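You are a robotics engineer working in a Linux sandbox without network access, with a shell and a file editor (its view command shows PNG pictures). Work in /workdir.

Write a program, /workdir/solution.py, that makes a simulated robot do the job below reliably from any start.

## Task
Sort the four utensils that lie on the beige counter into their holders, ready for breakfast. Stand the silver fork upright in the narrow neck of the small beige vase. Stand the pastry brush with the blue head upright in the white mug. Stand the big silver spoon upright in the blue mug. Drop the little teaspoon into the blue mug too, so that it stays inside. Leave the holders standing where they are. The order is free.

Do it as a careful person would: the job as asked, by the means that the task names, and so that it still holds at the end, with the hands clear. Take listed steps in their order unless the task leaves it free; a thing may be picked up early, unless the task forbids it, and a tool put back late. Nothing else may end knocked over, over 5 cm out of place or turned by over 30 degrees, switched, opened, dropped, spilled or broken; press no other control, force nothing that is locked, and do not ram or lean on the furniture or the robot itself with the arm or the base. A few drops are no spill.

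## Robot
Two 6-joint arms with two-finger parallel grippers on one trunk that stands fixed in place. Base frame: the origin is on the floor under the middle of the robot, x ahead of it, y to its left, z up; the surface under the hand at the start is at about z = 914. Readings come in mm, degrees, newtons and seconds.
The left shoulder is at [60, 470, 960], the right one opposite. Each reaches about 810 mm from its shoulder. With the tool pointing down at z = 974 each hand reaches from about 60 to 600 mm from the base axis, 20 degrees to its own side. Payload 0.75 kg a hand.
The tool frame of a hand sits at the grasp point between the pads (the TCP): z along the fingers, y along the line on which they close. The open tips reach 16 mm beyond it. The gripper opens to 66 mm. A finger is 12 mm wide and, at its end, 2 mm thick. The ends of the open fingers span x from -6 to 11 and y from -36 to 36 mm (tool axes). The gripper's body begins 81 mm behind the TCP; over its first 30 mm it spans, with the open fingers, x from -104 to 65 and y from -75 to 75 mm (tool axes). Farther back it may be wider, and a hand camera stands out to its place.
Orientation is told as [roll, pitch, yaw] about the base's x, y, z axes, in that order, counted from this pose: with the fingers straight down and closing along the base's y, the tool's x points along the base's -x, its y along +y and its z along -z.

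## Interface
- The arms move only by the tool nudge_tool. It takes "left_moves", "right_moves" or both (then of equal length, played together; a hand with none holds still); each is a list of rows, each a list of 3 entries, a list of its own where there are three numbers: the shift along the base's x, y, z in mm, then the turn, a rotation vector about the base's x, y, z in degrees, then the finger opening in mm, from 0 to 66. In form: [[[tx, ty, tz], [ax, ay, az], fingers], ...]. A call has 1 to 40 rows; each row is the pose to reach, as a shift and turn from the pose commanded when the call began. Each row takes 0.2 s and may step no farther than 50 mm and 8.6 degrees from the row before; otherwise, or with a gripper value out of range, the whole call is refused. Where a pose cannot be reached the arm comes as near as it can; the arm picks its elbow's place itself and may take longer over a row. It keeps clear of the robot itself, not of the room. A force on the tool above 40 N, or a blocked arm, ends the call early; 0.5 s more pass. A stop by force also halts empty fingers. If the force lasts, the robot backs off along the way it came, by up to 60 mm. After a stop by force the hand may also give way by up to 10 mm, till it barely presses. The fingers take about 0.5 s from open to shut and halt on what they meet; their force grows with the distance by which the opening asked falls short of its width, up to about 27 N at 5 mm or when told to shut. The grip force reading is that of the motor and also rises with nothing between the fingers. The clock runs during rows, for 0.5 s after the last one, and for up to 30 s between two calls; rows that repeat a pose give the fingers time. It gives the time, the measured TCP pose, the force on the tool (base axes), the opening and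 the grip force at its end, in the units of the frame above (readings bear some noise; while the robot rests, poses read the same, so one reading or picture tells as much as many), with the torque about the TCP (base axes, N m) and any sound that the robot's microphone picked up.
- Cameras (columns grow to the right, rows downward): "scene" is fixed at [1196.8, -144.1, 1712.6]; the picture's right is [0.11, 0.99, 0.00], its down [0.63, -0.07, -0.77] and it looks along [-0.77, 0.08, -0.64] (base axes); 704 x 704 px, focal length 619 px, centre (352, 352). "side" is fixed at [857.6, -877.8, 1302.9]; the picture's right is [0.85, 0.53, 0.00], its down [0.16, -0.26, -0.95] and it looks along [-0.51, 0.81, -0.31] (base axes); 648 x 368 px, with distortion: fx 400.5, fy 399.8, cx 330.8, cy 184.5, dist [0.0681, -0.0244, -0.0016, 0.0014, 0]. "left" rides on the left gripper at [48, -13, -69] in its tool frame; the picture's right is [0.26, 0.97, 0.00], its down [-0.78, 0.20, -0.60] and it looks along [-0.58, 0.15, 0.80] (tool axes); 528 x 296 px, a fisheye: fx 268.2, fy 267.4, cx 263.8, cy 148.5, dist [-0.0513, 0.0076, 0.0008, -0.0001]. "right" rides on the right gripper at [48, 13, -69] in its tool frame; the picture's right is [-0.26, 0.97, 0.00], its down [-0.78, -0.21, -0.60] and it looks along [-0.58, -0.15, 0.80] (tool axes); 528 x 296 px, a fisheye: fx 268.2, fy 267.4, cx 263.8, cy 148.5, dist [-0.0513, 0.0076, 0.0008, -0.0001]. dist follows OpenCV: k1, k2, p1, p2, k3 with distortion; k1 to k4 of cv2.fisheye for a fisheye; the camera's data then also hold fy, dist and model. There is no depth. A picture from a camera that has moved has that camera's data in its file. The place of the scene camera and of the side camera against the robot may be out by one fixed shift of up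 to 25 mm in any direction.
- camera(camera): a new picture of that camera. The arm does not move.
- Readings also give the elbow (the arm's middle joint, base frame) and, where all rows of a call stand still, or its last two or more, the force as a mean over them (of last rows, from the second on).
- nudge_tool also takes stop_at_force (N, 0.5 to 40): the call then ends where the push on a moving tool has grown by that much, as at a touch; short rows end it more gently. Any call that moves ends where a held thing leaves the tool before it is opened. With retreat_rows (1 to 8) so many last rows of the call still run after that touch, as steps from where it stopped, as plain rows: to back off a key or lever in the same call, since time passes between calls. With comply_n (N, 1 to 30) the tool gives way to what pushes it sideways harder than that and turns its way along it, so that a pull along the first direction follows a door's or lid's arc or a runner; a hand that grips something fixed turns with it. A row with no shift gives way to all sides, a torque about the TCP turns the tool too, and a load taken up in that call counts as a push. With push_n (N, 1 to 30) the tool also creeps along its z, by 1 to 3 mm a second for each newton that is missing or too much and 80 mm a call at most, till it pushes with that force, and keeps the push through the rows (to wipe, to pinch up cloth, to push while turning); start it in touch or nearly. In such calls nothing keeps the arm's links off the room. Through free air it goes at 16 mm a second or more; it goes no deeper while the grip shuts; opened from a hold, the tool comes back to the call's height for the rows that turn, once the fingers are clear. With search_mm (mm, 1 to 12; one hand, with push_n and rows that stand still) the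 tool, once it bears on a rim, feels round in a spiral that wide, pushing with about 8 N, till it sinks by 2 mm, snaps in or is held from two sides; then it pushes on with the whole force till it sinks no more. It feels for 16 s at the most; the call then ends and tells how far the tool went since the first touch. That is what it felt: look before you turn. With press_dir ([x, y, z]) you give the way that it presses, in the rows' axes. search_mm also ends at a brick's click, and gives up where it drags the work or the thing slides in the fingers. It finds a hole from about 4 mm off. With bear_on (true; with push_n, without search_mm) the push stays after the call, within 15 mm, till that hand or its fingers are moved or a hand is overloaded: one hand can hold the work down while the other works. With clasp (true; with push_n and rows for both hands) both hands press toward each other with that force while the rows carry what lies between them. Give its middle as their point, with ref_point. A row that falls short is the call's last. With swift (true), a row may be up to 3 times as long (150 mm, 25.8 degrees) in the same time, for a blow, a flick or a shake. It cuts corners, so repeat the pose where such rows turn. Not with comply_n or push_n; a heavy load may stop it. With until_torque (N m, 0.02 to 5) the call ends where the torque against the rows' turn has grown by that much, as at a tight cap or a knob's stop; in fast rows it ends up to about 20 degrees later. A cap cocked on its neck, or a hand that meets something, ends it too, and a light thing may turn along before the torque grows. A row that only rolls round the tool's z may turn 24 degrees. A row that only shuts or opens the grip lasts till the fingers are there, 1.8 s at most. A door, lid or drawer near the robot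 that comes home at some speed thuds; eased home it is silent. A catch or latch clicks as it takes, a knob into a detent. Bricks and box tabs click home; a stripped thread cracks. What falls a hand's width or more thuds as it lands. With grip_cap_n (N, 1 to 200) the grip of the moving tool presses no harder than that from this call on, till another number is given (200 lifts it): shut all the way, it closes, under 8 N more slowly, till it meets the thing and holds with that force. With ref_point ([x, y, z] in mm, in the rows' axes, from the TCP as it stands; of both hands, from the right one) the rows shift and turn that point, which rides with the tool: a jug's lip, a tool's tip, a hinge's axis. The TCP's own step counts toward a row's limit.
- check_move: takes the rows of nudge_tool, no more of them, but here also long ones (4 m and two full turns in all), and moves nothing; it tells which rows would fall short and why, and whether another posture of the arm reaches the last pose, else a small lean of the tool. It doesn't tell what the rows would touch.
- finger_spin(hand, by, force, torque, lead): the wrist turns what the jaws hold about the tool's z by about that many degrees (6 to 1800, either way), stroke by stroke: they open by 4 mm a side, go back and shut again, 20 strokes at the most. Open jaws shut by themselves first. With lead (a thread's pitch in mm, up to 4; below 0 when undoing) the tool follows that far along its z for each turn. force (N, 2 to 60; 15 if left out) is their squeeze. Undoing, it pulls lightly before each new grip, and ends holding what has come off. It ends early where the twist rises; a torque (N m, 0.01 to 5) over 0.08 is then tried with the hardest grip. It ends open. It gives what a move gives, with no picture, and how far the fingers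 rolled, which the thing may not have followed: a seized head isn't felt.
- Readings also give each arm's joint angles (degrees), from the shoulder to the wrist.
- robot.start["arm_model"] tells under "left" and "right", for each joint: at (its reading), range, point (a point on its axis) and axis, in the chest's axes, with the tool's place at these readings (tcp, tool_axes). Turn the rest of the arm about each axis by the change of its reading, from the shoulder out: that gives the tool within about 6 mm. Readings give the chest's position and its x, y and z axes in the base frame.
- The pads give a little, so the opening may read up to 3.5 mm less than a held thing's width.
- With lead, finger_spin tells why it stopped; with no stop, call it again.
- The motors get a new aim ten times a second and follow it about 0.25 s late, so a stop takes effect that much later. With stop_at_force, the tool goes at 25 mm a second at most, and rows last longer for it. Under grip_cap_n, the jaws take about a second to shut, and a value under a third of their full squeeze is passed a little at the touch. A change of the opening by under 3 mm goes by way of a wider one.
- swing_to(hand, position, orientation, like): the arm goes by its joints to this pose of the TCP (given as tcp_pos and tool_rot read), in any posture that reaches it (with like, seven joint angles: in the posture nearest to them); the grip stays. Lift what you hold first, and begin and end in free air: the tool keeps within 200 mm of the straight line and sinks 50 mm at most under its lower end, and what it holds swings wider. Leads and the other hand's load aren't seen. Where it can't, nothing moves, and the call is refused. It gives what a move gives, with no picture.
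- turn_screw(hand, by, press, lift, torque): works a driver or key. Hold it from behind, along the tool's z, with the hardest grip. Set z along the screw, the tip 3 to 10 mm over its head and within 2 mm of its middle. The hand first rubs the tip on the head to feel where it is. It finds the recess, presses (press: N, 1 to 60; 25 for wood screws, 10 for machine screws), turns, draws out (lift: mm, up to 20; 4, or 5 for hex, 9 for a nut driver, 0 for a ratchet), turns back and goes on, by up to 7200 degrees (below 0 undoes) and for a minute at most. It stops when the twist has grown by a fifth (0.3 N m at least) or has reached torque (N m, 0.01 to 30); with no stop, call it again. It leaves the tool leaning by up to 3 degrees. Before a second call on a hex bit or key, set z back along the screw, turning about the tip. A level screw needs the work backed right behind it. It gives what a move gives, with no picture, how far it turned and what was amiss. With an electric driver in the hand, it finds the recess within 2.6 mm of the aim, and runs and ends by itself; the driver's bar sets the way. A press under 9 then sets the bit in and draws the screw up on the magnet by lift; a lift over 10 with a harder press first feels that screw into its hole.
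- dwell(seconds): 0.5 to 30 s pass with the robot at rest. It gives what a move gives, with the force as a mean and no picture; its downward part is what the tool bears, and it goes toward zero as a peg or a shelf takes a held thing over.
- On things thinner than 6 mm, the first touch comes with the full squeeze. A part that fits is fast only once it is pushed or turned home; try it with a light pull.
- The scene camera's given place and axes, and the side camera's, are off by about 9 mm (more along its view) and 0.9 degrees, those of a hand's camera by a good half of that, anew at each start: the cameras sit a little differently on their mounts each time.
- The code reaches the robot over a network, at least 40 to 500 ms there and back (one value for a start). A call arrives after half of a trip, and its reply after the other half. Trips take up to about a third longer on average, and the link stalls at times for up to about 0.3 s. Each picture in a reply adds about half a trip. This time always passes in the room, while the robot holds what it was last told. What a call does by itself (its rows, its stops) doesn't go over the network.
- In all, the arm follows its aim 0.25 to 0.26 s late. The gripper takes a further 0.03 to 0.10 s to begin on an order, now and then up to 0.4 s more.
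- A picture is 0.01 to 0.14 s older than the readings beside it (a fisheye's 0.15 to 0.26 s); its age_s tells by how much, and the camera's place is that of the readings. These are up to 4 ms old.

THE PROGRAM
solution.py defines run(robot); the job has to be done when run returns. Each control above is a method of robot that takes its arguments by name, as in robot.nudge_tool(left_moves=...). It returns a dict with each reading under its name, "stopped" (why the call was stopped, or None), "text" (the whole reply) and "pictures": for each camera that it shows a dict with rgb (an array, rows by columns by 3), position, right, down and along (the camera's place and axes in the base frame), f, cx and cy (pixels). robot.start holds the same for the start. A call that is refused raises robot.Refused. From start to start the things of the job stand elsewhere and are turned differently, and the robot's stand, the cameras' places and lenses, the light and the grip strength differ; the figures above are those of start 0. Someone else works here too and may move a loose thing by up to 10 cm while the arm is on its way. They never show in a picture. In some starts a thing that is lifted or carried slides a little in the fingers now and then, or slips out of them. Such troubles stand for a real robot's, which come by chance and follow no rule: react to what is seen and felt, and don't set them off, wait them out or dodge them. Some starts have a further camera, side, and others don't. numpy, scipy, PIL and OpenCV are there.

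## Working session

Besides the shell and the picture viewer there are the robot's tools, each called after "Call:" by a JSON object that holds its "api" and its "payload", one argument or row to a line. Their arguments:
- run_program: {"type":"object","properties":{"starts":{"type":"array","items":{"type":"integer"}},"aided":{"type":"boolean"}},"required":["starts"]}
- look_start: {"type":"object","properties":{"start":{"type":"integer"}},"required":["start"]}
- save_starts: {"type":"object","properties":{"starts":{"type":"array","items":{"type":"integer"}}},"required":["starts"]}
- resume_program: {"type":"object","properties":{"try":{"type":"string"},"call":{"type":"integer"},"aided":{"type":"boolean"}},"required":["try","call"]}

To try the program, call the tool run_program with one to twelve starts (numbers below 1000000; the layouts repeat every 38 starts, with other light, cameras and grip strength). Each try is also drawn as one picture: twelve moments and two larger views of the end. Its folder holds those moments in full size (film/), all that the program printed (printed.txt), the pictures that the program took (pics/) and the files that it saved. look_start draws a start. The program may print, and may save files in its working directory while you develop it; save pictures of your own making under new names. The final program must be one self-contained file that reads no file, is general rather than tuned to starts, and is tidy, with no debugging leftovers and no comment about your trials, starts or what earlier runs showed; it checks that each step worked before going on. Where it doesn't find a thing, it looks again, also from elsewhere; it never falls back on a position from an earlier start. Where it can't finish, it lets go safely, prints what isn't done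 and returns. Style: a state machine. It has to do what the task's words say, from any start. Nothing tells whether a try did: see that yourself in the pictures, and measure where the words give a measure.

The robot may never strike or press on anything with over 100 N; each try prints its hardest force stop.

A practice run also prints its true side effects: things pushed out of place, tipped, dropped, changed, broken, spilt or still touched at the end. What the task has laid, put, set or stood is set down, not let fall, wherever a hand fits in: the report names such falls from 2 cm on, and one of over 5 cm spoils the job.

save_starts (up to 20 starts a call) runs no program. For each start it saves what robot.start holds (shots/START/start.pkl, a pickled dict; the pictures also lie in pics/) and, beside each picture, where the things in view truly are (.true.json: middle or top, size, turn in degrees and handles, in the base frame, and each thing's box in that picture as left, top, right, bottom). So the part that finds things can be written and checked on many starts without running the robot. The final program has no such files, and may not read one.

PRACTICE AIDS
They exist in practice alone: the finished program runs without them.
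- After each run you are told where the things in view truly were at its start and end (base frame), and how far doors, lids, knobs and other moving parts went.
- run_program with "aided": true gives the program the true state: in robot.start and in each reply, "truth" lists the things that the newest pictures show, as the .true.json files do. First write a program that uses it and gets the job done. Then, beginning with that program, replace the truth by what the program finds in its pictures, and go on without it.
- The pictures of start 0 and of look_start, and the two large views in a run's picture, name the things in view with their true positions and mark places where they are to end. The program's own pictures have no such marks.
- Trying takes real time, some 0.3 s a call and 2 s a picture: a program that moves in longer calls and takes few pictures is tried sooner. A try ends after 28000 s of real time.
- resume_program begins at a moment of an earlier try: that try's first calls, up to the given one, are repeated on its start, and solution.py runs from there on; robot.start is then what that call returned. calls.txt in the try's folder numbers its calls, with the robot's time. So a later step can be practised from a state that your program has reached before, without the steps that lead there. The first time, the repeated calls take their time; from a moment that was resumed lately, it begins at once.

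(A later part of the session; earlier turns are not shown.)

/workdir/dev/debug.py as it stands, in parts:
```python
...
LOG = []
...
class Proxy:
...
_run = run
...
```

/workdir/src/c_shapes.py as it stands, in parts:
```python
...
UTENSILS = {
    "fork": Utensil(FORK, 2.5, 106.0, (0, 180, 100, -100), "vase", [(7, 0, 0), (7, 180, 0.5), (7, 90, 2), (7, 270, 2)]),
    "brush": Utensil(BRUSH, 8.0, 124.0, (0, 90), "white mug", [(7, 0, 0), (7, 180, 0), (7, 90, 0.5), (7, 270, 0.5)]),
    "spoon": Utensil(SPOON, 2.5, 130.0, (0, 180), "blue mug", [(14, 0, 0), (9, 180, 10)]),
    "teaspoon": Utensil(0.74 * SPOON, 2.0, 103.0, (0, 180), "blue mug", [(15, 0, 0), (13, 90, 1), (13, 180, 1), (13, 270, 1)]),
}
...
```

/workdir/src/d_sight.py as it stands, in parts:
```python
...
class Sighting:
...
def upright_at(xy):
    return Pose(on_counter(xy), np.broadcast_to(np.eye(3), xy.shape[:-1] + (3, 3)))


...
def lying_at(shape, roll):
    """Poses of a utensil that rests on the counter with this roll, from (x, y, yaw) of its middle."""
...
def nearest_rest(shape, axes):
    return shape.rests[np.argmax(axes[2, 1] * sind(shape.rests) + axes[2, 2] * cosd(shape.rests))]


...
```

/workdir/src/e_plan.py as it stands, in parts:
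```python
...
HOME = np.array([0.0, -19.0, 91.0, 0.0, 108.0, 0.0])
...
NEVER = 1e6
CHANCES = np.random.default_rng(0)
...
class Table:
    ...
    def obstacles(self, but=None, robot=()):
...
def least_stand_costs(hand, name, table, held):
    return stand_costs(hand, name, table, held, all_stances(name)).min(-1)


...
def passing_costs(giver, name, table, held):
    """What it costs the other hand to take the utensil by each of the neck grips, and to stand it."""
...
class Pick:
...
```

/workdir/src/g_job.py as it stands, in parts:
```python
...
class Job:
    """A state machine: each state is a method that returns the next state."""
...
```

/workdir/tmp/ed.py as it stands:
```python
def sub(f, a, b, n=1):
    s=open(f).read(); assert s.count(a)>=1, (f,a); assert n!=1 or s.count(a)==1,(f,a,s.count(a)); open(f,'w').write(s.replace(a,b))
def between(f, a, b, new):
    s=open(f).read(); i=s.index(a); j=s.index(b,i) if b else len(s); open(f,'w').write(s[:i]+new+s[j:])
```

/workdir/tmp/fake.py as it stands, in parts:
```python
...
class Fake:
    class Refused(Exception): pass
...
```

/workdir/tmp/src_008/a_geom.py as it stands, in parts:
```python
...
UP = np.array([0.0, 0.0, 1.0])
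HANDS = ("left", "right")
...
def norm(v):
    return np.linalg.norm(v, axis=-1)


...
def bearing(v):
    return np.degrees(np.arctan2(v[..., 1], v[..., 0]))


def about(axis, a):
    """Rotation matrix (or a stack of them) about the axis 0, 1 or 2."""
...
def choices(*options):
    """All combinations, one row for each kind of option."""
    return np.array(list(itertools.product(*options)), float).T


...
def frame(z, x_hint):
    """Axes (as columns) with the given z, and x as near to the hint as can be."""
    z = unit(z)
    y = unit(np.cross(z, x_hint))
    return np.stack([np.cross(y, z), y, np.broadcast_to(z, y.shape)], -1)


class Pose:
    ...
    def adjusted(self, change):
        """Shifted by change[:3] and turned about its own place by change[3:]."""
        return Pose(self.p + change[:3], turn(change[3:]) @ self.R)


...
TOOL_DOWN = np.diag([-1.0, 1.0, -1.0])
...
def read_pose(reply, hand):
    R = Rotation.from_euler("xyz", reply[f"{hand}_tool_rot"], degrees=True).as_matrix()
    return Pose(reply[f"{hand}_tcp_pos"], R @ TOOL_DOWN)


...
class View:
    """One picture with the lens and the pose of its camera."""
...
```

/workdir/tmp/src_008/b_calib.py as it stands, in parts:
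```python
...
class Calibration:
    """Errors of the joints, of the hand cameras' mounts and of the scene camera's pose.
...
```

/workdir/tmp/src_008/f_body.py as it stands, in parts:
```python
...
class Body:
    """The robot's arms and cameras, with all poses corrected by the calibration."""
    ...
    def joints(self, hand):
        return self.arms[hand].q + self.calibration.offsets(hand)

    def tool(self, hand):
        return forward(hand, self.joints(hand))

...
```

```bash
cd /workdir && PYTHONPATH=tmp python - <<'E'
from ed import *
e='src/e_plan.py'
between(e, "    neck, length, obstacles = UTENSILS[name].neck", "        for hand in HANDS:\n            poses, cost = pick_costs", '''    neck, length, obstacles = UTENSILS[name].neck, UTENSILS[name].length, table.obstacles(name)
    tilts, rolls = (0, -10, 10, -20, 20, -30, 30, -40, 40), (0, -7, 7, -13, 13, -20, 20)
    routes = [((neck - 12, neck - 6, neck), tilts, rolls, lambda hand, held: least_stand_costs(hand, name, table, held)),
              ((neck - 58, neck - 50), tilts, rolls, lambda hand, held: 4 + passing_costs(hand, name, table, held).min(-1)),
              (np.linspace(15, length - 15, 10), (*tilts, -52, 52), (*rolls, -30, 30), lambda hand, held: 12.0)]
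    best = Pick(NEVER, "", np.zeros(4))
    for *ranges, onward in routes if detours else routes[:1]:
        options = choices(*ranges, (0, 180))
''')
between(e, "    places = CHANCES.uniform([table.edge + 110", "    middle = held.point", '''    places = CHANCES.uniform([table.edge + 110, -550, -180], [720, 550, 180], (count, 3))
    level = frame(-np.cross(np.cross(held.R[:, 0], UP), held.R[:, 0]), held.R[:, 0]).T
    postures = np.concatenate([about(1, [-40, -20, 0, 0, 0, 20, 40]) @ level, TOOL_DOWN[None]])
    R = about(2, places[:, 2]) @ CHANCES.choice(postures, count)
    places[:, 2] = bearing(R @ held.R[:, 0])
    lying = lying_at(shape, nearest_rest(shape, level @ held.R))(places)
''')
E
sed -n '/^def plan_set_down/,/^def plan_handover/p' src/e_plan.py; ./build.sh
cat > tmp/fuzz.py <<'E'
# the state machine against random troubles
import sys; sys.argv, args = sys.argv[:1], sys.argv[1:]
exec(open('/workdir/tmp/fake.py').read())
import io
def fuzz(seed):
    global _out
    rng=np.random.default_rng(seed); i=int(rng.integers(20)); F=Fake(i); G=globals(); P=dict(stop=rng.choice([0,.02,.1]),slip=rng.choice([0,.02,.06]),blind=rng.choice([0,.15,.5]),refuse=rng.choice([0,0,.03]))
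    _out=open(f'/workdir/tmp/fuzz_{seed%2}.txt','w'); LOG.clear()
    nud=F.nudge_tool; empty={h:False for h in HANDS}; inside={}
    def nudge(**k):
        if rng.random()<P['refuse']: raise F.Refused('no')
        stop=None; job=JOB[0]
        if rng.random()<P['stop']: stop='force'
        if job.held is not None and not empty[job.hand] and rng.random()<P['slip']:
            stop='the held thing left the tool'; empty[job.hand]=True
            F.T.lying[job.name]=lying_at(UTENSILS[job.name],rng.choice(UTENSILS[job.name].rests))(np.r_[job.body.tool(job.hand).p[:2]+rng.normal(0,30,2),rng.uniform(-180,180)])
        if stop: n=rng.integers(1,len(next(iter(k.values())))+1); k={a:b[:n] for a,b in k.items()}
        r=nud(**k); r['stopped']=stop
        for h in HANDS:
            if F.w[h]>5: empty[h]=False
            if empty[h]: r[h+'_grip_width']=0.1; r[h+'_grip_force']=15
            if stop and h+'_moves' in k: F.cmd[h]=read_pose(r,h)
        return r
    F.nudge_tool=nudge
    Body.look=lambda s,*c:[View('scene',F.start['pictures']['scene']) for _ in c]; Body.learn=lambda s,v:None; Calibration.set_reference=lambda s,v:None
    q=lambda: .1 if rng.random()<P['blind'] else .7
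    def noisy(p,s=1.): return p.adjusted(rng.normal(0,s,6)*[1,1,.3,.3,.3,1])
    G['find_holder']=lambda n,*a:Sighting(upright_at(F.T.holders.get(n,np.array([800,0,0.]))[:2]+rng.normal(0,1,2)),q(),2)
    G['fit_holder']=G['find_holder']; G['find_handle']=lambda v,p,s:F.T.handles[min(F.T.handles,key=lambda n:norm(F.T.holders[n]-p))]
    G['find_lying']=lambda names,*a:{n:Sighting(noisy(F.T.lying[n]),q()*(n not in inside),2) for n in names}
    G['fit_lying']=lambda n,*a:Sighting(noisy(F.T.lying[n]),q()*(n not in inside),2)
    G['fit_held']=lambda n,v,t,h,p,s:Sighting(h.adjusted(rng.normal(0,1.5,6)*[1,.3,1,.3,1,.3]),q(),2)
    rel,sd=Job.release,Job.set_down
    def release(j): inside[j.name]=j.body.tool(j.hand)@j.held; return rel(j)
    def set_down(j):
        try: return sd(j)
        finally:
            if j.name in j.table.lying: F.T.lying[j.name]=j.table.lying[j.name]
    Job.release=release; Job.set_down=set_down
    G['fit_standing']=lambda n,*a:Sighting(inside.get(n),q()*(n in inside),2,a[-1][:3])
    t=time.time()
    try: _run(Proxy(F)); job=JOB[0]; _print(seed,i,{k:float(v) for k,v in P.items()},'calls',job.body.robot.n,'in',len(inside),'held',job.held is not None,'abandoned',job.abandoned,'home',[bool(abs(job.body.joints(h)-HOME).max()<9) for h in HANDS],'%.0fs'%(time.time()-t),flush=True)
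    except Exception: _print(seed,i,P,traceback.format_exc(),flush=True)
    finally: Job.release=rel; Job.set_down=sd
for s in range(*map(int,args)): fuzz(s)
E
(timeout 550 python tmp/fuzz.py 0 40 2 > tmp/oa.txt & timeout 550 python tmp/fuzz.py 1 40 2 > tmp/ob.txt; wait); cat tmp/oa.txt tmp/ob.txt | grep -v "^Interr" | cut -c1-200
```

```text
def plan_set_down(hand, name, held, table):
    """A tool pose that lays the utensil on a free spot, if possible one from which it can be stood; and how it lies."""
    shape, obstacles, count = UTENSILS[name], table.obstacles(name), 4000
    places = CHANCES.uniform([table.edge + 110, -550, -180], [720, 550, 180], (count, 3))
    level = frame(-np.cross(np.cross(held.R[:, 0], UP), held.R[:, 0]), held.R[:, 0]).T
    postures = np.concatenate([about(1, [-40, -20, 0, 0, 0, 20, 40]) @ level, TOOL_DOWN[None]])
    R = about(2, places[:, 2]) @ CHANCES.choice(postures, count)
    places[:, 2] = bearing(R @ held.R[:, 0])
    lying = lying_at(shape, nearest_rest(shape, level @ held.R))(places)
    middle = held.point(shape.spine(shape.length / 2))
    tool = Pose(on_counter(places[:, :2]) - R @ middle, R)
    lowest = np.minimum(headroom(placed(tool, hand_balls(10.0))), (tool @ held).apply(shape.skin)[..., 2].min(1) - COUNTER)
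    tool = tool.shifted((1 - lowest[:, None]) * UP)
    cost = lack(obstacles.gap(placed(lying, shape.balls)), 70.0, 20.0) + (lowest / 15) ** 2
    cost += np.max([posture_cost(hand, above(hand, tool, height), hand_balls(AJAR), obstacles)[1] for height in (0, 80)], 0)
    few = [k for k in np.argsort(cost)[:12] if cost[k] < NEVER]
    if not few:
        raise Halted("there is no free spot")
    best = min(few, key=lambda k: cost[k] + min(8.0, plan_pick(name, lying[k], table, False).cost))
    return tool[best], lying[best]


def plan_handover(giver, name, held, table, now):
1930 solution.py
0 17 {'stop': 0.02, 'slip': 0.02, 'blind': 0.0, 'refuse': 0.0} calls 130 in 4 held False abandoned set() home [True, True] 16s
2 16 {'stop': 0.0, 'slip': 0.0, 'blind': 0.0, 'refuse': 0.0} calls 113 in 4 held False abandoned set() home [True, True] 13s
Not done: the fork is not seen in the vase.
Not done: the brush is not seen in the white mug.
Not done: the spoon is not seen in the blue mug.
Not done: the teaspoon is not seen in the blue mug.
4 14 {'stop': 0.1, 'slip': 0.06, 'blind': 0.15, 'refuse': 0.03} calls 233 in 0 held False abandoned {'fork'} home [True, False] 23s
6 8 {'stop': 0.02, 'slip': 0.02, 'blind': 0.15, 'refuse': 0.03} calls 151 in 4 held False abandoned set() home [True, True] 18s
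Not done: the teaspoon is not seen in the blue mug.
8 14 {'stop': 0.0, 'slip': 0.0, 'blind': 0.5, 'refuse': 0.0} calls 192 in 3 held False abandoned set() home [True, True] 42s
Not done: the spoon is not seen in the blue mug.
10 15 {'stop': 0.1, 'slip': 0.0, 'blind': 0.0, 'refuse': 0.03} calls 128 in 3 held False abandoned {'spoon'} home [True, True] 13s
Not done: the fork is not seen in the vase.
Not done: the spoon is not seen in the blue mug.
Not done: the teaspoon is not seen in the blue mug.
12 12 {'stop': 0.0, 'slip': 0.06, 'blind': 0.5, 'refuse': 0.0} calls 386 in 1 held False abandoned {'spoon', 'fork'} home [True, True] 51s
Not done: the fork is not seen in the vase.
Not done: the spoon is not seen in the blue mug.
14 3 {'stop': 0.1, 'slip': 0.02, 'blind': 0.15, 'refuse': 0.0} calls 321 in 3 held False abandoned {'spoon'} home [True, False] 38s
Not done: the fork is not seen in the vase.
Not done: the brush is not seen in the white mug.
Not done: the spoon is not seen in the blue mug.
Not done: the teaspoon is not seen in the blue mug.
16 10 {'stop': 0.02, 'slip': 0.06, 'blind': 0.15, 'refuse': 0.03} calls 451 in 0 held False abandoned {'spoon', 'brush'} home [True, True] 64s
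Not done: the fork is not seen in the vase.
Not done: the brush is not seen in the white mug.
Not done: the spoon is not seen in the blue mug.
Not done: the teaspoon is not seen in the blue mug.
18 17 {'stop': 0.02, 'slip': 0.0, 'blind': 0.5, 'refuse': 0.03} calls 25 in 0 held False abandoned set() home [True, True] 1s
20 17 {'stop': 0.0, 'slip': 0.0, 'blind': 0.15, 'refuse': 0.03} calls 133 in 4 held False abandoned set() home [True, True] 11s
22 15 {'stop': 0.02, 'slip': 0.02, 'blind': 0.0, 'refuse': 0.03} calls 195 in 4 held False abandoned set() home [True, True] 22s
Not done: the fork is not seen in the vase.
Not done: the teaspoon is not seen in the blue mug.
24 7 {'stop': 0.0, 'slip': 0.06, 'blind': 0.15, 'refuse': 0.03} calls 368 in 2 held False abandoned {'fork'} home [True, True] 71s
26 17 {'stop': 0.02, 'slip': 0.02, 'blind': 0.0, 'refuse': 0.0} calls 208 in 4 held False abandoned set() home [True, True] 15s
Not done: the fork is not seen in the vase.
Not done: the brush is not seen in the white mug.
Not done: the spoon is not seen in the blue mug.
Not done: the teaspoon is not seen in the blue mug.
28 13 {'stop': 0.1, 'slip': 0.0, 'blind': 0.5, 'refuse': 0.03} calls 252 in 1 held False abandoned {'fork', 'brush'} home [True, True] 59s
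30 2 {'stop': 0.0, 'slip': 0.06, 'blind': 0.15, 'refuse': 0.0} calls 282 in 4 held False abandoned set() home [True, True] 45s
32 17 {'stop': 0.0, 'slip': 0.06, 'blind': 0.15, 'refuse': 0.0} calls 164 in 4 held False abandoned set() home [True, True] 17s
Not done: the fork is not seen in the vase.
Not done: the spoon is not seen in the blue mug.
Not done: the teaspoon is not seen in the blue mug.
1 9 {'stop': 0.02, 'slip': 0.06, 'blind': 0.5, 'refuse': 0.0} calls 394 in 1 held False abandoned {'fork'} home [True, True] 67s
3 16 {'stop': 0.0, 'slip': 0.0, 'blind': 0.0, 'refuse': 0.0} calls 111 in 4 held False abandoned set() home [True, True] 12s
Not done: the brush is not seen in the white mug.
Not done: the spoon is not seen in the blue mug.
Not done: the teaspoon is not seen in the blue mug.
5 13 {'stop': 0.1, 'slip': 0.0, 'blind': 0.5, 'refuse': 0.0} calls 92 in 1 held False abandoned set() home [True, True] 9s
Not done: the fork is not seen in the vase.
Not done: the brush is not seen in the white mug.
Not done: the spoon is not seen in the blue mug.
Not done: the teaspoon is not seen in the blue mug.
7 18 {'stop': 0.02, 'slip': 0.06, 'blind': 0.5, 'refuse': 0.0} calls 37 in 0 held False abandoned set() home [True, True] 3s
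Not done: the fork is not seen in the vase.
Not done: the spoon is not seen in the blue mug.
Not done: the teaspoon is not seen in the blue mug.
9 8 {'stop': 0.1, 'slip': 0.06, 'blind': 0.0, 'refuse': 0.0} calls 398 in 1 held False abandoned {'teaspoon', 'fork', 'spoon'} home [True, True] 77s
Not done: the fork is not seen in the vase.
Not done: the spoon is not seen in the blue mug.
11 2 {'stop': 0.0, 'slip': 0.06, 'blind': 0.15, 'refuse': 0.0} calls 482 in 2 held False abandoned {'spoon'} home [True, True] 84s
Not done: the fork is not seen in the vase.
Not done: the brush is not seen in the white mug.
Not done: the spoon is not seen in the blue mug.
Not done: the teaspoon is not seen in the blue mug.
13 17 {'stop': 0.1, 'slip': 0.06, 'blind': 0.5, 'refuse': 0.0} calls 26 in 0 held False abandoned set() home [True, True] 1s
Not done: the fork is not seen in the vase.
Not done: the brush is not seen in the white mug.
Not done: the spoon is not seen in the blue mug.
Not done: the teaspoon is not seen in the blue mug.
15 18 {'stop': 0.1, 'slip': 0.06, 'blind': 0.5, 'refuse': 0.0} calls 31 in 0 held False abandoned set() home [True, True] 1s
17 14 {'stop': 0.1, 'slip': 0.0, 'blind': 0.0, 'refuse': 0.0} calls 265 in 4 held False abandoned set() home [True, True] 22s
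Not done: the fork is not seen in the vase.
Not done: the brush is not seen in the white mug.
Not done: the teaspoon is not seen in the blue mug.
19 11 {'stop': 0.02, 'slip': 0.02, 'blind': 0.5, 'refuse': 0.0} calls 410 in 1 held False abandoned {'teaspoon', 'fork'} home [True, True] 121s
Not done: the teaspoon is not seen in the blue mug.
21 6 {'stop': 0.1, 'slip': 0.02, 'blind': 0.15, 'refuse': 0.0} calls 243 in 3 held False abandoned {'spoon'} home [True, True] 19s
```

```bash
cd /workdir && ls && wc -l src/* && cat build.sh && cat src/g_job.py
```

```text
build.sh
dev
pics
runs
shots
solution.py
src
start0
tmp
  250 src/a_geom.py
  131 src/b_calib.py
  143 src/c_shapes.py
  345 src/d_sight.py
  317 src/e_plan.py
  190 src/f_body.py
  460 src/g_job.py
 1836 total
#!/bin/bash
cd /workdir
cat src/[a-z]_*.py > solution.py
[ "$1" = final ] || cat dev/debug.py $1 >> solution.py
python -c "import ast;ast.parse(open('solution.py').read())" && wc -l solution.py


# ------------------------------------------------------------------- the job

SURVEY = np.array([[46, 30, 38, -59, 96, -147], [25, 28, 37, 45, 66, 78], [38, 11, 62, 10, 47, 131],
                   [-1, 9, 56, 41, 87, 94], [9, -14, 107, 60, 59, 117]], float)
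MIRROR = np.array([-1, 1, 1, -1, 1, -1])
CLEAR_HOLDER, CLEAR_LYING, CLEAR_HELD, CLEAR_STANDING = 0.32, 0.44, 0.25, 0.3
FAMILIAR = 0.72  # a thing that is where it was expected need only be this part as clear
LEEWAY = 5.0  # a plan is kept while it oversteps its margins by less than this
MOST_VISITS, MOST_SEARCHES = 9, 3


class Job:
    """A state machine: each state is a method that returns the next state."""

    def __init__(self, robot):
        self.body, self.table = Body(robot), Table()
        self.name = self.hand = self.held = self.option = None
        self.visits, self.searches, self.misses, self.reviewed = Counter(), Counter(), 0, False
        self.stances, self.unseen, self.tumbled, self.abandoned = {}, set(), set(), set()

    def run(self):
        state = self.survey
        while state:
            self.visits[state.__name__, self.name] += 1
            if self.visits[state.__name__, self.name] > MOST_VISITS and state not in (self.choose, self.search):
                state = self.give_up
            try:
                state = state()
            except Halted as reason:
                print(f"Interrupted in {state.__name__}: {reason}")
                state = self.recover

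    # ---- moving

    def obstacles(self, hand):
        other = [self.body.balls(OTHER[hand])]
        if self.held is not None and hand != self.hand:
            other.append(placed(self.body.tool(self.hand) @ self.held, UTENSILS[self.name].balls))
        return self.table.obstacles(robot=other)

    def travel(self, hand, goal):
        on_tool, edge = hand_balls(max(self.body.width(hand), self.body.arms[hand].opening)), 0.0
        if self.held is not None and hand == self.hand:
            on_tool, edge = np.concatenate([on_tool, placed(self.held, UTENSILS[self.name].balls)]), self.table.edge + 80
        for _ in range(3):
            way = plan_path(hand, self.body.joints(hand), goal, on_tool, self.obstacles(hand), edge)
            if way is not None:
                return self.body.glide({hand: way})
        raise Halted("no clear way")

    def go_home(self, hand):
        if abs(self.body.joints(hand) - HOME).max() > 8:
            self.travel(hand, HOME)

    def look_at(self, hand, targets, dislike):
        """Bring a free hand's camera to where it sees the targets; False if there is no such place."""
        self.body.arms[hand].opening = WIDE
        camera = self.body.calibration.camera_on_tool(hand)
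        goal = plan_look(hand, camera, targets, self.obstacles(hand), dislike)
        if goal is not None:
            self.travel(hand, goal)
        return goal is not None

    # ---- seeing

    def around(self, place, reach, step):
        return Chart(step, (max(place[0] - reach, self.table.edge + 15), place[1] - reach), place[:2] + reach)

    def whole_counter(self, step):
        return Chart(step, (self.table.edge + 15, -750.0), (930.0, 750.0))

    def place(self, name):
        """Where the utensil's holder stands."""
        return self.table.holders[UTENSILS[name].holder]

    def note_holder(self, name, place, views):
        """Record where a holder stands; True if that is news."""
        table, before = self.table, self.table.holders.get(name)
        table.holders[name] = place
        for utensil in table.standing:
            if UTENSILS[utensil].holder == name and before is not None:
                table.standing[utensil] = table.standing[utensil].shifted(place - before)
        moved = before is None or norm(place - before) > 12
        if moved and HOLDERS[name] is MUG:
            table.handles[name] = find_handle(views, place, table.solids())
        return moved

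    def track_holders(self, views):
        """Bring the holders' places up to date; gives the names of those seen and of those that moved."""
        seen, moved = set(), set()
        for name, place in list(self.table.holders.items()):
            solids, least = self.table.solids(name), FAMILIAR * CLEAR_HOLDER
            found = fit_holder(name, views, place[:2], solids)
            if found.quality < CLEAR_HOLDER and found.seen > 0.4:
                elsewhere = find_holder(name, views, self.around(place, 170, 2.0), solids)
                if elsewhere.quality > CLEAR_HOLDER and self.table.has_room(name, elsewhere.pose.p):
                    found = elsewhere
            if found.quality > least and found.seen > 0.4:
                seen.add(name)
                if self.note_holder(name, found.pose.p, views):
                    moved.add(name)
        return seen, moved

    def find_missing(self, views):
        table = self.table
        for name in HOLDERS:
            if name not in table.holders:
                found = find_holder(name, views, self.whole_counter(2.0), table.solids())
                if found.quality > CLEAR_HOLDER and table.has_room(name, found.pose.p):
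                    self.note_holder(name, found.pose.p, views)
        names = [name for name in UTENSILS if name not in table.lying and (name not in table.standing or name in self.unseen)]
        if names:
            found = find_lying(names, views, self.whole_counter(3.0), table.solids(), table.lying, self.tumbled)
            for name in names:
                if found[name].quality > CLEAR_LYING:
                    table.lying[name] = found[name].pose

    def see_lying(self, views):
        """Measure the utensil where it was last seen; tells how clearly it is there."""
        name, lying = self.name, self.table.lying[self.name]
        found = fit_lying(name, views, place_of(name, lying), self.table.solids(), nearest_rest(UTENSILS[name], lying.R))
        if found.quality > FAMILIAR * CLEAR_LYING:
            self.table.lying[self.name] = found.pose
        return found.quality

    def see_held(self, views):
        """Measure how the utensil sits in the fingers now; False if it isn't seen."""
        name, tool, rolls = self.name, self.body.tool(self.hand), [0]
        if (self.body.width(self.hand) < 1.4 * UTENSILS[name].thickness) == (abs(self.held.R[1, 1]) > 0.7):
            rolls += [-90, 90]
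        if self.visits["grasp", name] > 1:
            rolls += [180]
        place, solids = self.place(name), self.table.solids(UTENSILS[name].holder)
        found = [fit_held(name, views, tool, rolled(name, self.held, roll), place, solids) for roll in rolls]
        found = max(found, key=lambda one: one.quality + 0.05 * (one is found[0]))
        if found.quality > CLEAR_HELD:
            self.held = found.pose
        return found.quality > CLEAR_HELD

    def see_standing(self, name, views):
        """Note whether the utensil stands in its holder, unless the views don't tell."""
        solids = self.table.solids(name, UTENSILS[name].holder)
        found = fit_standing(name, views, self.place(name), solids, self.stances[name])
        if found.seen > 0.4 and found.quality > CLEAR_STANDING:
            self.table.standing[name], self.stances[name] = found.pose, found.values
            self.table.lying.pop(name, None)
            self.unseen.discard(name)
        elif found.seen > 0.4 and found.quality < FAMILIAR * CLEAR_STANDING:
            self.unseen.add(name)

    # ---- states

    def survey(self):
        """Look at the counter from several postures, which also calibrates arms and cameras."""
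        body = self.body
        views = [body.view(camera, body.robot.start["pictures"][camera]) for camera in ("scene", *HANDS)]
        self.table.edge = counter_edge(views[0])
        body.calibration.set_reference(views.pop(0))
        for right, left in zip(SURVEY, np.roll(SURVEY, 2, 0) * MIRROR):
            body.glide({"right": right[None], "left": left[None]})
            views += body.look(*HANDS)
        body.glide({hand: HOME[None] for hand in HANDS})
        views += body.look("scene")
        body.learn(views)
        self.table.edge = counter_edge(views[-1])
        self.find_missing(views)
        return self.choose

    def choose(self):
        """Look for what is missing, or take the next utensil that can be picked."""
        table, self.name = self.table, None
        left = [name for name in UTENSILS if name not in self.abandoned and (name not in table.standing or name in self.unseen)]
        missing = {shape.holder for shape in UTENSILS.values()} - set(table.holders) | set(left) - set(table.lying)
        if any(self.searches[name] < MOST_SEARCHES for name in missing):
            self.tumbled.update(name for name in missing if self.searches[name])
            self.searches.update(missing)
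            return self.search
        for name in left:
            if name in table.lying and UTENSILS[name].holder in table.holders:
                pick = plan_pick(name, table.lying[name], table, whim=0.5 * max(0, self.visits["approach", name] - 1))
                if pick.cost < NEVER:
                    self.name, self.hand, self.option = name, pick.hand, pick.option
                    return self.approach
        return self.report if self.reviewed else self.review

    def search(self):
        """Look from new places for whatever isn't found, on the counter and in the holders."""
        views = []
        for hand in HANDS:
            self.go_home(hand)
        views += self.body.look("scene")
        for hand, y in itertools.product(HANDS, (40.0, 330.0)):
            spot = on_counter(CHANCES.normal([520.0, y * SIDE[hand]], 50.0))
            if self.look_at(hand, spot[None], lambda outward, distance: abs(distance - 400) / 100 - 3 * outward[:, 2]):
                views += self.body.look(hand)
            if y > 100:
                self.go_home(hand)
        self.body.learn(views)
        self.track_holders(views)
        for name in list(self.unseen):
            self.see_standing(name, views)
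        self.find_missing(views)
        return self.choose

    def take(self, hand, pose):
        """Note that the hand has shut on the utensil, which was at this pose; the pads centre it."""
        held = self.body.tool(hand).inverse() @ pose
        self.hand, self.held = hand, held.shifted(between_pads(self.name, held) * [0, -1, 0])

    def pick_pose(self):
        return pick_poses(self.name, self.table.lying[self.name], self.option[:, None])[0]

    def approach(self):
        """Hover over the utensil and make sure that it and the holders are still where they were."""
        body, table, name, hand = self.body, self.table, self.name, self.hand
        self.reviewed = False
        self.go_home(OTHER[hand])
        body.arms[hand].opening = AJAR
        self.travel(hand, inverse(hand, above(hand, self.pick_pose(), 80.0)))
        views = body.look("scene", hand)
        body.learn(views)
        _, moved = self.track_holders(views)
        before, quality = table.lying[name], self.see_lying(views)
        others = {other: pose for other, pose in table.lying.items() if other != name}
        found = find_lying([name], views, self.around(place_of(name, before), 220, 3.0), table.solids(), others, self.tumbled)[name]
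        if found.quality > max(CLEAR_LYING, quality + 0.05):
            table.lying[name] = found.pose
        elif quality < FAMILIAR * CLEAR_LYING:
            del table.lying[name]
            return self.choose
        cost = pick_costs(hand, name, table.lying[name], self.option[:, None], table.obstacles(name), LEEWAY)[1][0]
        if moved or cost >= NEVER or norm(table.lying[name].p - before.p) > 15:
            return self.choose
        return self.grasp

    def grasp(self):
        """Look once more from just above, go down astride the utensil, shut and lift."""
        body, table, name, hand = self.body, self.table, self.name, self.hand
        body.reach(hand, above(hand, self.pick_pose(), 28.0), 4.0, 2)
        views = body.look("scene", hand)
        if self.see_lying(views) < FAMILIAR * CLEAR_LYING or self.track_holders(views[:1])[1]:
            body.reach(hand, above(hand, self.pick_pose(), 80.0), 10.0, 2)
            return self.approach
        pose = self.pick_pose()
        body.arms[hand].opening = 2 * float(UTENSILS[name].half_width(self.option[0])) + 20
        body.touch_down(hand, pose, 2.2 + abs(self.option[2]) / 8)
        body.grip(hand, 0.0)
        self.tumbled.add(name)
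        if not body.holds(hand):
            body.grip(hand, AJAR)
            body.reach(hand, above(hand, pose, 80.0), 10.0, 2)
            return self.approach
        self.take(hand, table.lying.pop(name))
        table.standing.pop(name, None)
        self.searches[name] = 0
        body.reach(hand, above(hand, pose, 30.0), 10.0, 1)
        body.reach(hand, above(hand, pose, 80.0), 10.0, 2)
        return self.route

    def route(self):
        """Decide how the utensil in the fingers gets to its holder."""
        name, hand = self.name, self.hand
        if not self.body.holds(hand):
            return self.recover
        if name in self.abandoned:
            return self.set_down
        stances = all_stances(name)
        cost = stand_costs(hand, name, self.table, self.held, stances)
        if cost.min() < NEVER:
            postures = inverse(hand, stand_poses(name, self.place(name), self.held, stances)[0])
            self.stances[name] = stances[:, np.argmin(cost + abs(postures - self.body.joints(hand)).sum(1) / 1500)]
            return self.carry
        if self.held.inverse().p[0] < UTENSILS[name].neck - 38:
            return self.hand_over
        return self.set_down

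    def hand_over(self):
        """Pass the utensil in the air to the other hand, which takes it by the neck."""
        body, name, giver, taker = self.body, self.name, self.hand, OTHER[self.hand]
        shape = UTENSILS[name]
        plan = plan_handover(giver, name, self.held, self.table, body.joints(giver))
        if plan is None:
            return self.set_down
        giving, grip = plan
        self.travel(giver, inverse(giver, giving))
        body.arms[taker].opening = AJAR

        def taking():
            return body.tool(giver) @ self.held @ grip.inverse()

        self.travel(taker, inverse(taker, withdrawn(taking(), 70.0)))
        for distance in (70.0, 30.0):
            body.reach(taker, withdrawn(taking(), distance), 4.0, 2)
            if not self.see_held(body.look("scene", taker)) or self.held.inverse().p[0] > shape.neck - 28:
                body.reach(taker, withdrawn(taking(), 70.0), 10.0, 1)
                return self.set_down
        for _ in range(3):
            body.reach(taker, taking(), 2.5, 3)
            body.relax(taker)
            body.grip(taker, 0.0)
            if body.width(taker) < 2 * shape.half_width(shape.neck) + 2.0:
                break
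            body.grip(taker, AJAR)
            self.held = self.held.shifted(-6 * self.held.R[:, 0])
        if not body.holds(taker):
            body.grip(taker, AJAR)
            body.reach(taker, withdrawn(taking(), 70.0), 10.0, 1)
            return self.set_down
        body.relax(giver)
        self.take(taker, body.tool(giver) @ self.held)
        body.grip(giver, AJAR)
        body.reach(giver, withdrawn(body.tool(giver), 70.0), 10.0, 1)
        self.go_home(giver)
        return self.route

    def set_down(self):
        """Lay the utensil on a free spot, to pick it anew."""
        body, name, hand = self.body, self.name, self.hand
        self.go_home(OTHER[hand])
        pose, lying = plan_set_down(hand, name, self.held, self.table)
        self.travel(hand, inverse(hand, above(hand, pose, 80.0)))
        body.touch_down(hand, pose)
        body.relax(hand)
        body.grip(hand, AJAR)
        self.table.lying[name], self.held = lying, None
        body.reach(hand, above(hand, pose, 80.0), 10.0, 2)
        return self.choose

    def stand_pose(self, rise):
        """The tool's pose with the utensil's foot so far over the holder's floor."""
        return stand_poses(self.name, self.place(self.name), self.held, self.stances[self.name][:, None], rise)[0][0]

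    def carry(self):
        """Bring the utensil upright over its holder."""
        name, hand = self.name, self.hand
        self.go_home(OTHER[hand])
        goals = [inverse(hand, self.stand_pose(hover_rise(name) + extra)) for extra in (45.0, 30.0, 15.0, 0.0)]
        self.travel(hand, next((goal for goal in goals if strain(goal) < NEVER), goals[-1]))
        return self.watch

    def watch(self):
        """Bring the other hand's camera to where it sees the utensil and the holder's mouth."""
        tool = self.body.tool(self.hand)
        foot = tool.point(self.held.p)

        def dislike(outward, distance):
            return (((distance - 250) / 150) ** 2 + ((abs(outward @ tool.R[:, 1]) - 0.75) / 0.3) ** 2
                    + ((outward[:, 2] - 0.35) / 0.3) ** 2)

        self.look_at(OTHER[self.hand], np.array([foot - 50 * UP, foot, tool.p + 25 * UP]), dislike)
        return self.aim

    def sight_line_up(self):
        """Look at utensil and holder; True if both are seen."""
        views = self.body.look("scene", OTHER[self.hand])
        seen, _ = self.track_holders(views)
        return self.see_held(views) and UTENSILS[self.name].holder in seen

    def off_line(self, rise):
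        """How far the tool is beside where it should be, with the stance eased if need be; very far if none is fit."""
        changes = choices((0, -6, 6), (0, -2, 3), (0, -12, 12), (0,))
        stances = self.stances[self.name][:, None] + changes
        cost = stand_costs(self.hand, self.name, self.table, self.held, stances, LEEWAY) + 2 * (changes != 0).sum(0)
        if cost.min() >= NEVER:
            return NEVER
        self.stances[self.name] = stances[:, cost.argmin()]
        return norm((self.stand_pose(rise).p - self.body.tool(self.hand).p)[:2])

    def aim(self):
        """Line the utensil's foot up with the holder's mouth."""
        body, top = self.body, hover_rise(self.name)
        if not body.holds(self.hand):
            return self.recover
        if not self.sight_line_up():
            self.misses += 1
            return self.watch if self.misses % 3 else self.set_down
        if self.off_line(top) > 45:
            return self.route
        body.reach(self.hand, self.stand_pose(top), 4.0, 3)
        return self.lower

    def lower(self):
        """Go down into the holder, and check on the way that the foot is inside."""
        body, hand, top = self.body, self.hand, hover_rise(self.name)
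        for rise, tolerance, check in ((top - 15, 3.0, True), (top - 17, 3.0, False), (top - 45, 4.0, False), (30.0, 3.0, True)):
            body.reach(hand, self.stand_pose(rise), tolerance, 3)
            if check:
                self.sight_line_up()
                if self.off_line(rise) > 16:
                    body.reach(hand, body.tool(hand).shifted((top - rise) * UP), 10.0, 2)
                    return self.aim
        body.touch_down(hand, self.stand_pose(0.0))
        return self.release

    def release(self):
        """Let the utensil settle between barely parted fingers, then open them and back off."""
        body, name, hand = self.body, self.name, self.hand
        self.table.standing[name], self.held = body.tool(hand) @ self.held, None
        self.unseen.add(name)
        body.relax(hand)
        body.grip(hand, body.width(hand) + 6.0)
        body.grip(hand, AJAR)
        body.reach(hand, backed_off(body.tool(hand), 50.0), 10.0, 2)
        return self.verify

    def verify(self):
        """See that the utensil stands in its holder."""
        views = self.body.look("scene", *HANDS)
        self.track_holders(views)
        self.see_standing(self.name, views)
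        return self.choose

    def recover(self):
        """After a stop or a slip: get clear, and go on with the utensil if it is still in the fingers."""
        body = self.body
        if self.held is not None:
            body.grip(self.hand, 0.0)
            self.held = self.held if body.holds(self.hand) else None
        for hand in HANDS:
            if self.held is None or hand != self.hand:
                body.grip(hand, AJAR)
            tool = body.tool(hand)
            if headroom(placed(tool, hand_balls(AJAR))) < 60:
                body.reach(hand, above(hand, tool, 60.0), 15.0, 1)
        if self.held is not None:
            tool, holder = body.tool(self.hand), HOLDERS[UTENSILS[self.name].holder]
            foot = tool.point(self.held.p) - self.place(self.name)
            if norm(foot[:2]) < holder.radius and foot[2] < holder.height + 15:
                body.reach(self.hand, tool.shifted((holder.height + 20 - foot[2]) * UP), 10.0, 2)
        return self.choose if self.held is None else self.route

    def give_up(self):
        """Leave what has failed too often; a utensil in the fingers is laid on the counter."""
        if self.name is None or self.name in self.abandoned:
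            return self.report
        self.abandoned.add(self.name)
        self.visits.clear()
        return self.choose if self.held is None else self.set_down

    def review(self):
        """With both hands clear, see that everything still stands in its holder."""
        for hand in HANDS:
            self.go_home(hand)
        views = self.body.look("scene", *HANDS)
        self.track_holders(views)
        for name in self.table.standing:
            self.see_standing(name, views)
        self.reviewed = True
        return self.choose

    def report(self):
        for name, shape in UTENSILS.items():
            if name not in self.table.standing or name in self.unseen:
                print(f"Not done: the {name} is not seen in the {shape.holder}.")


def run(robot):
    Job(robot).run()
```

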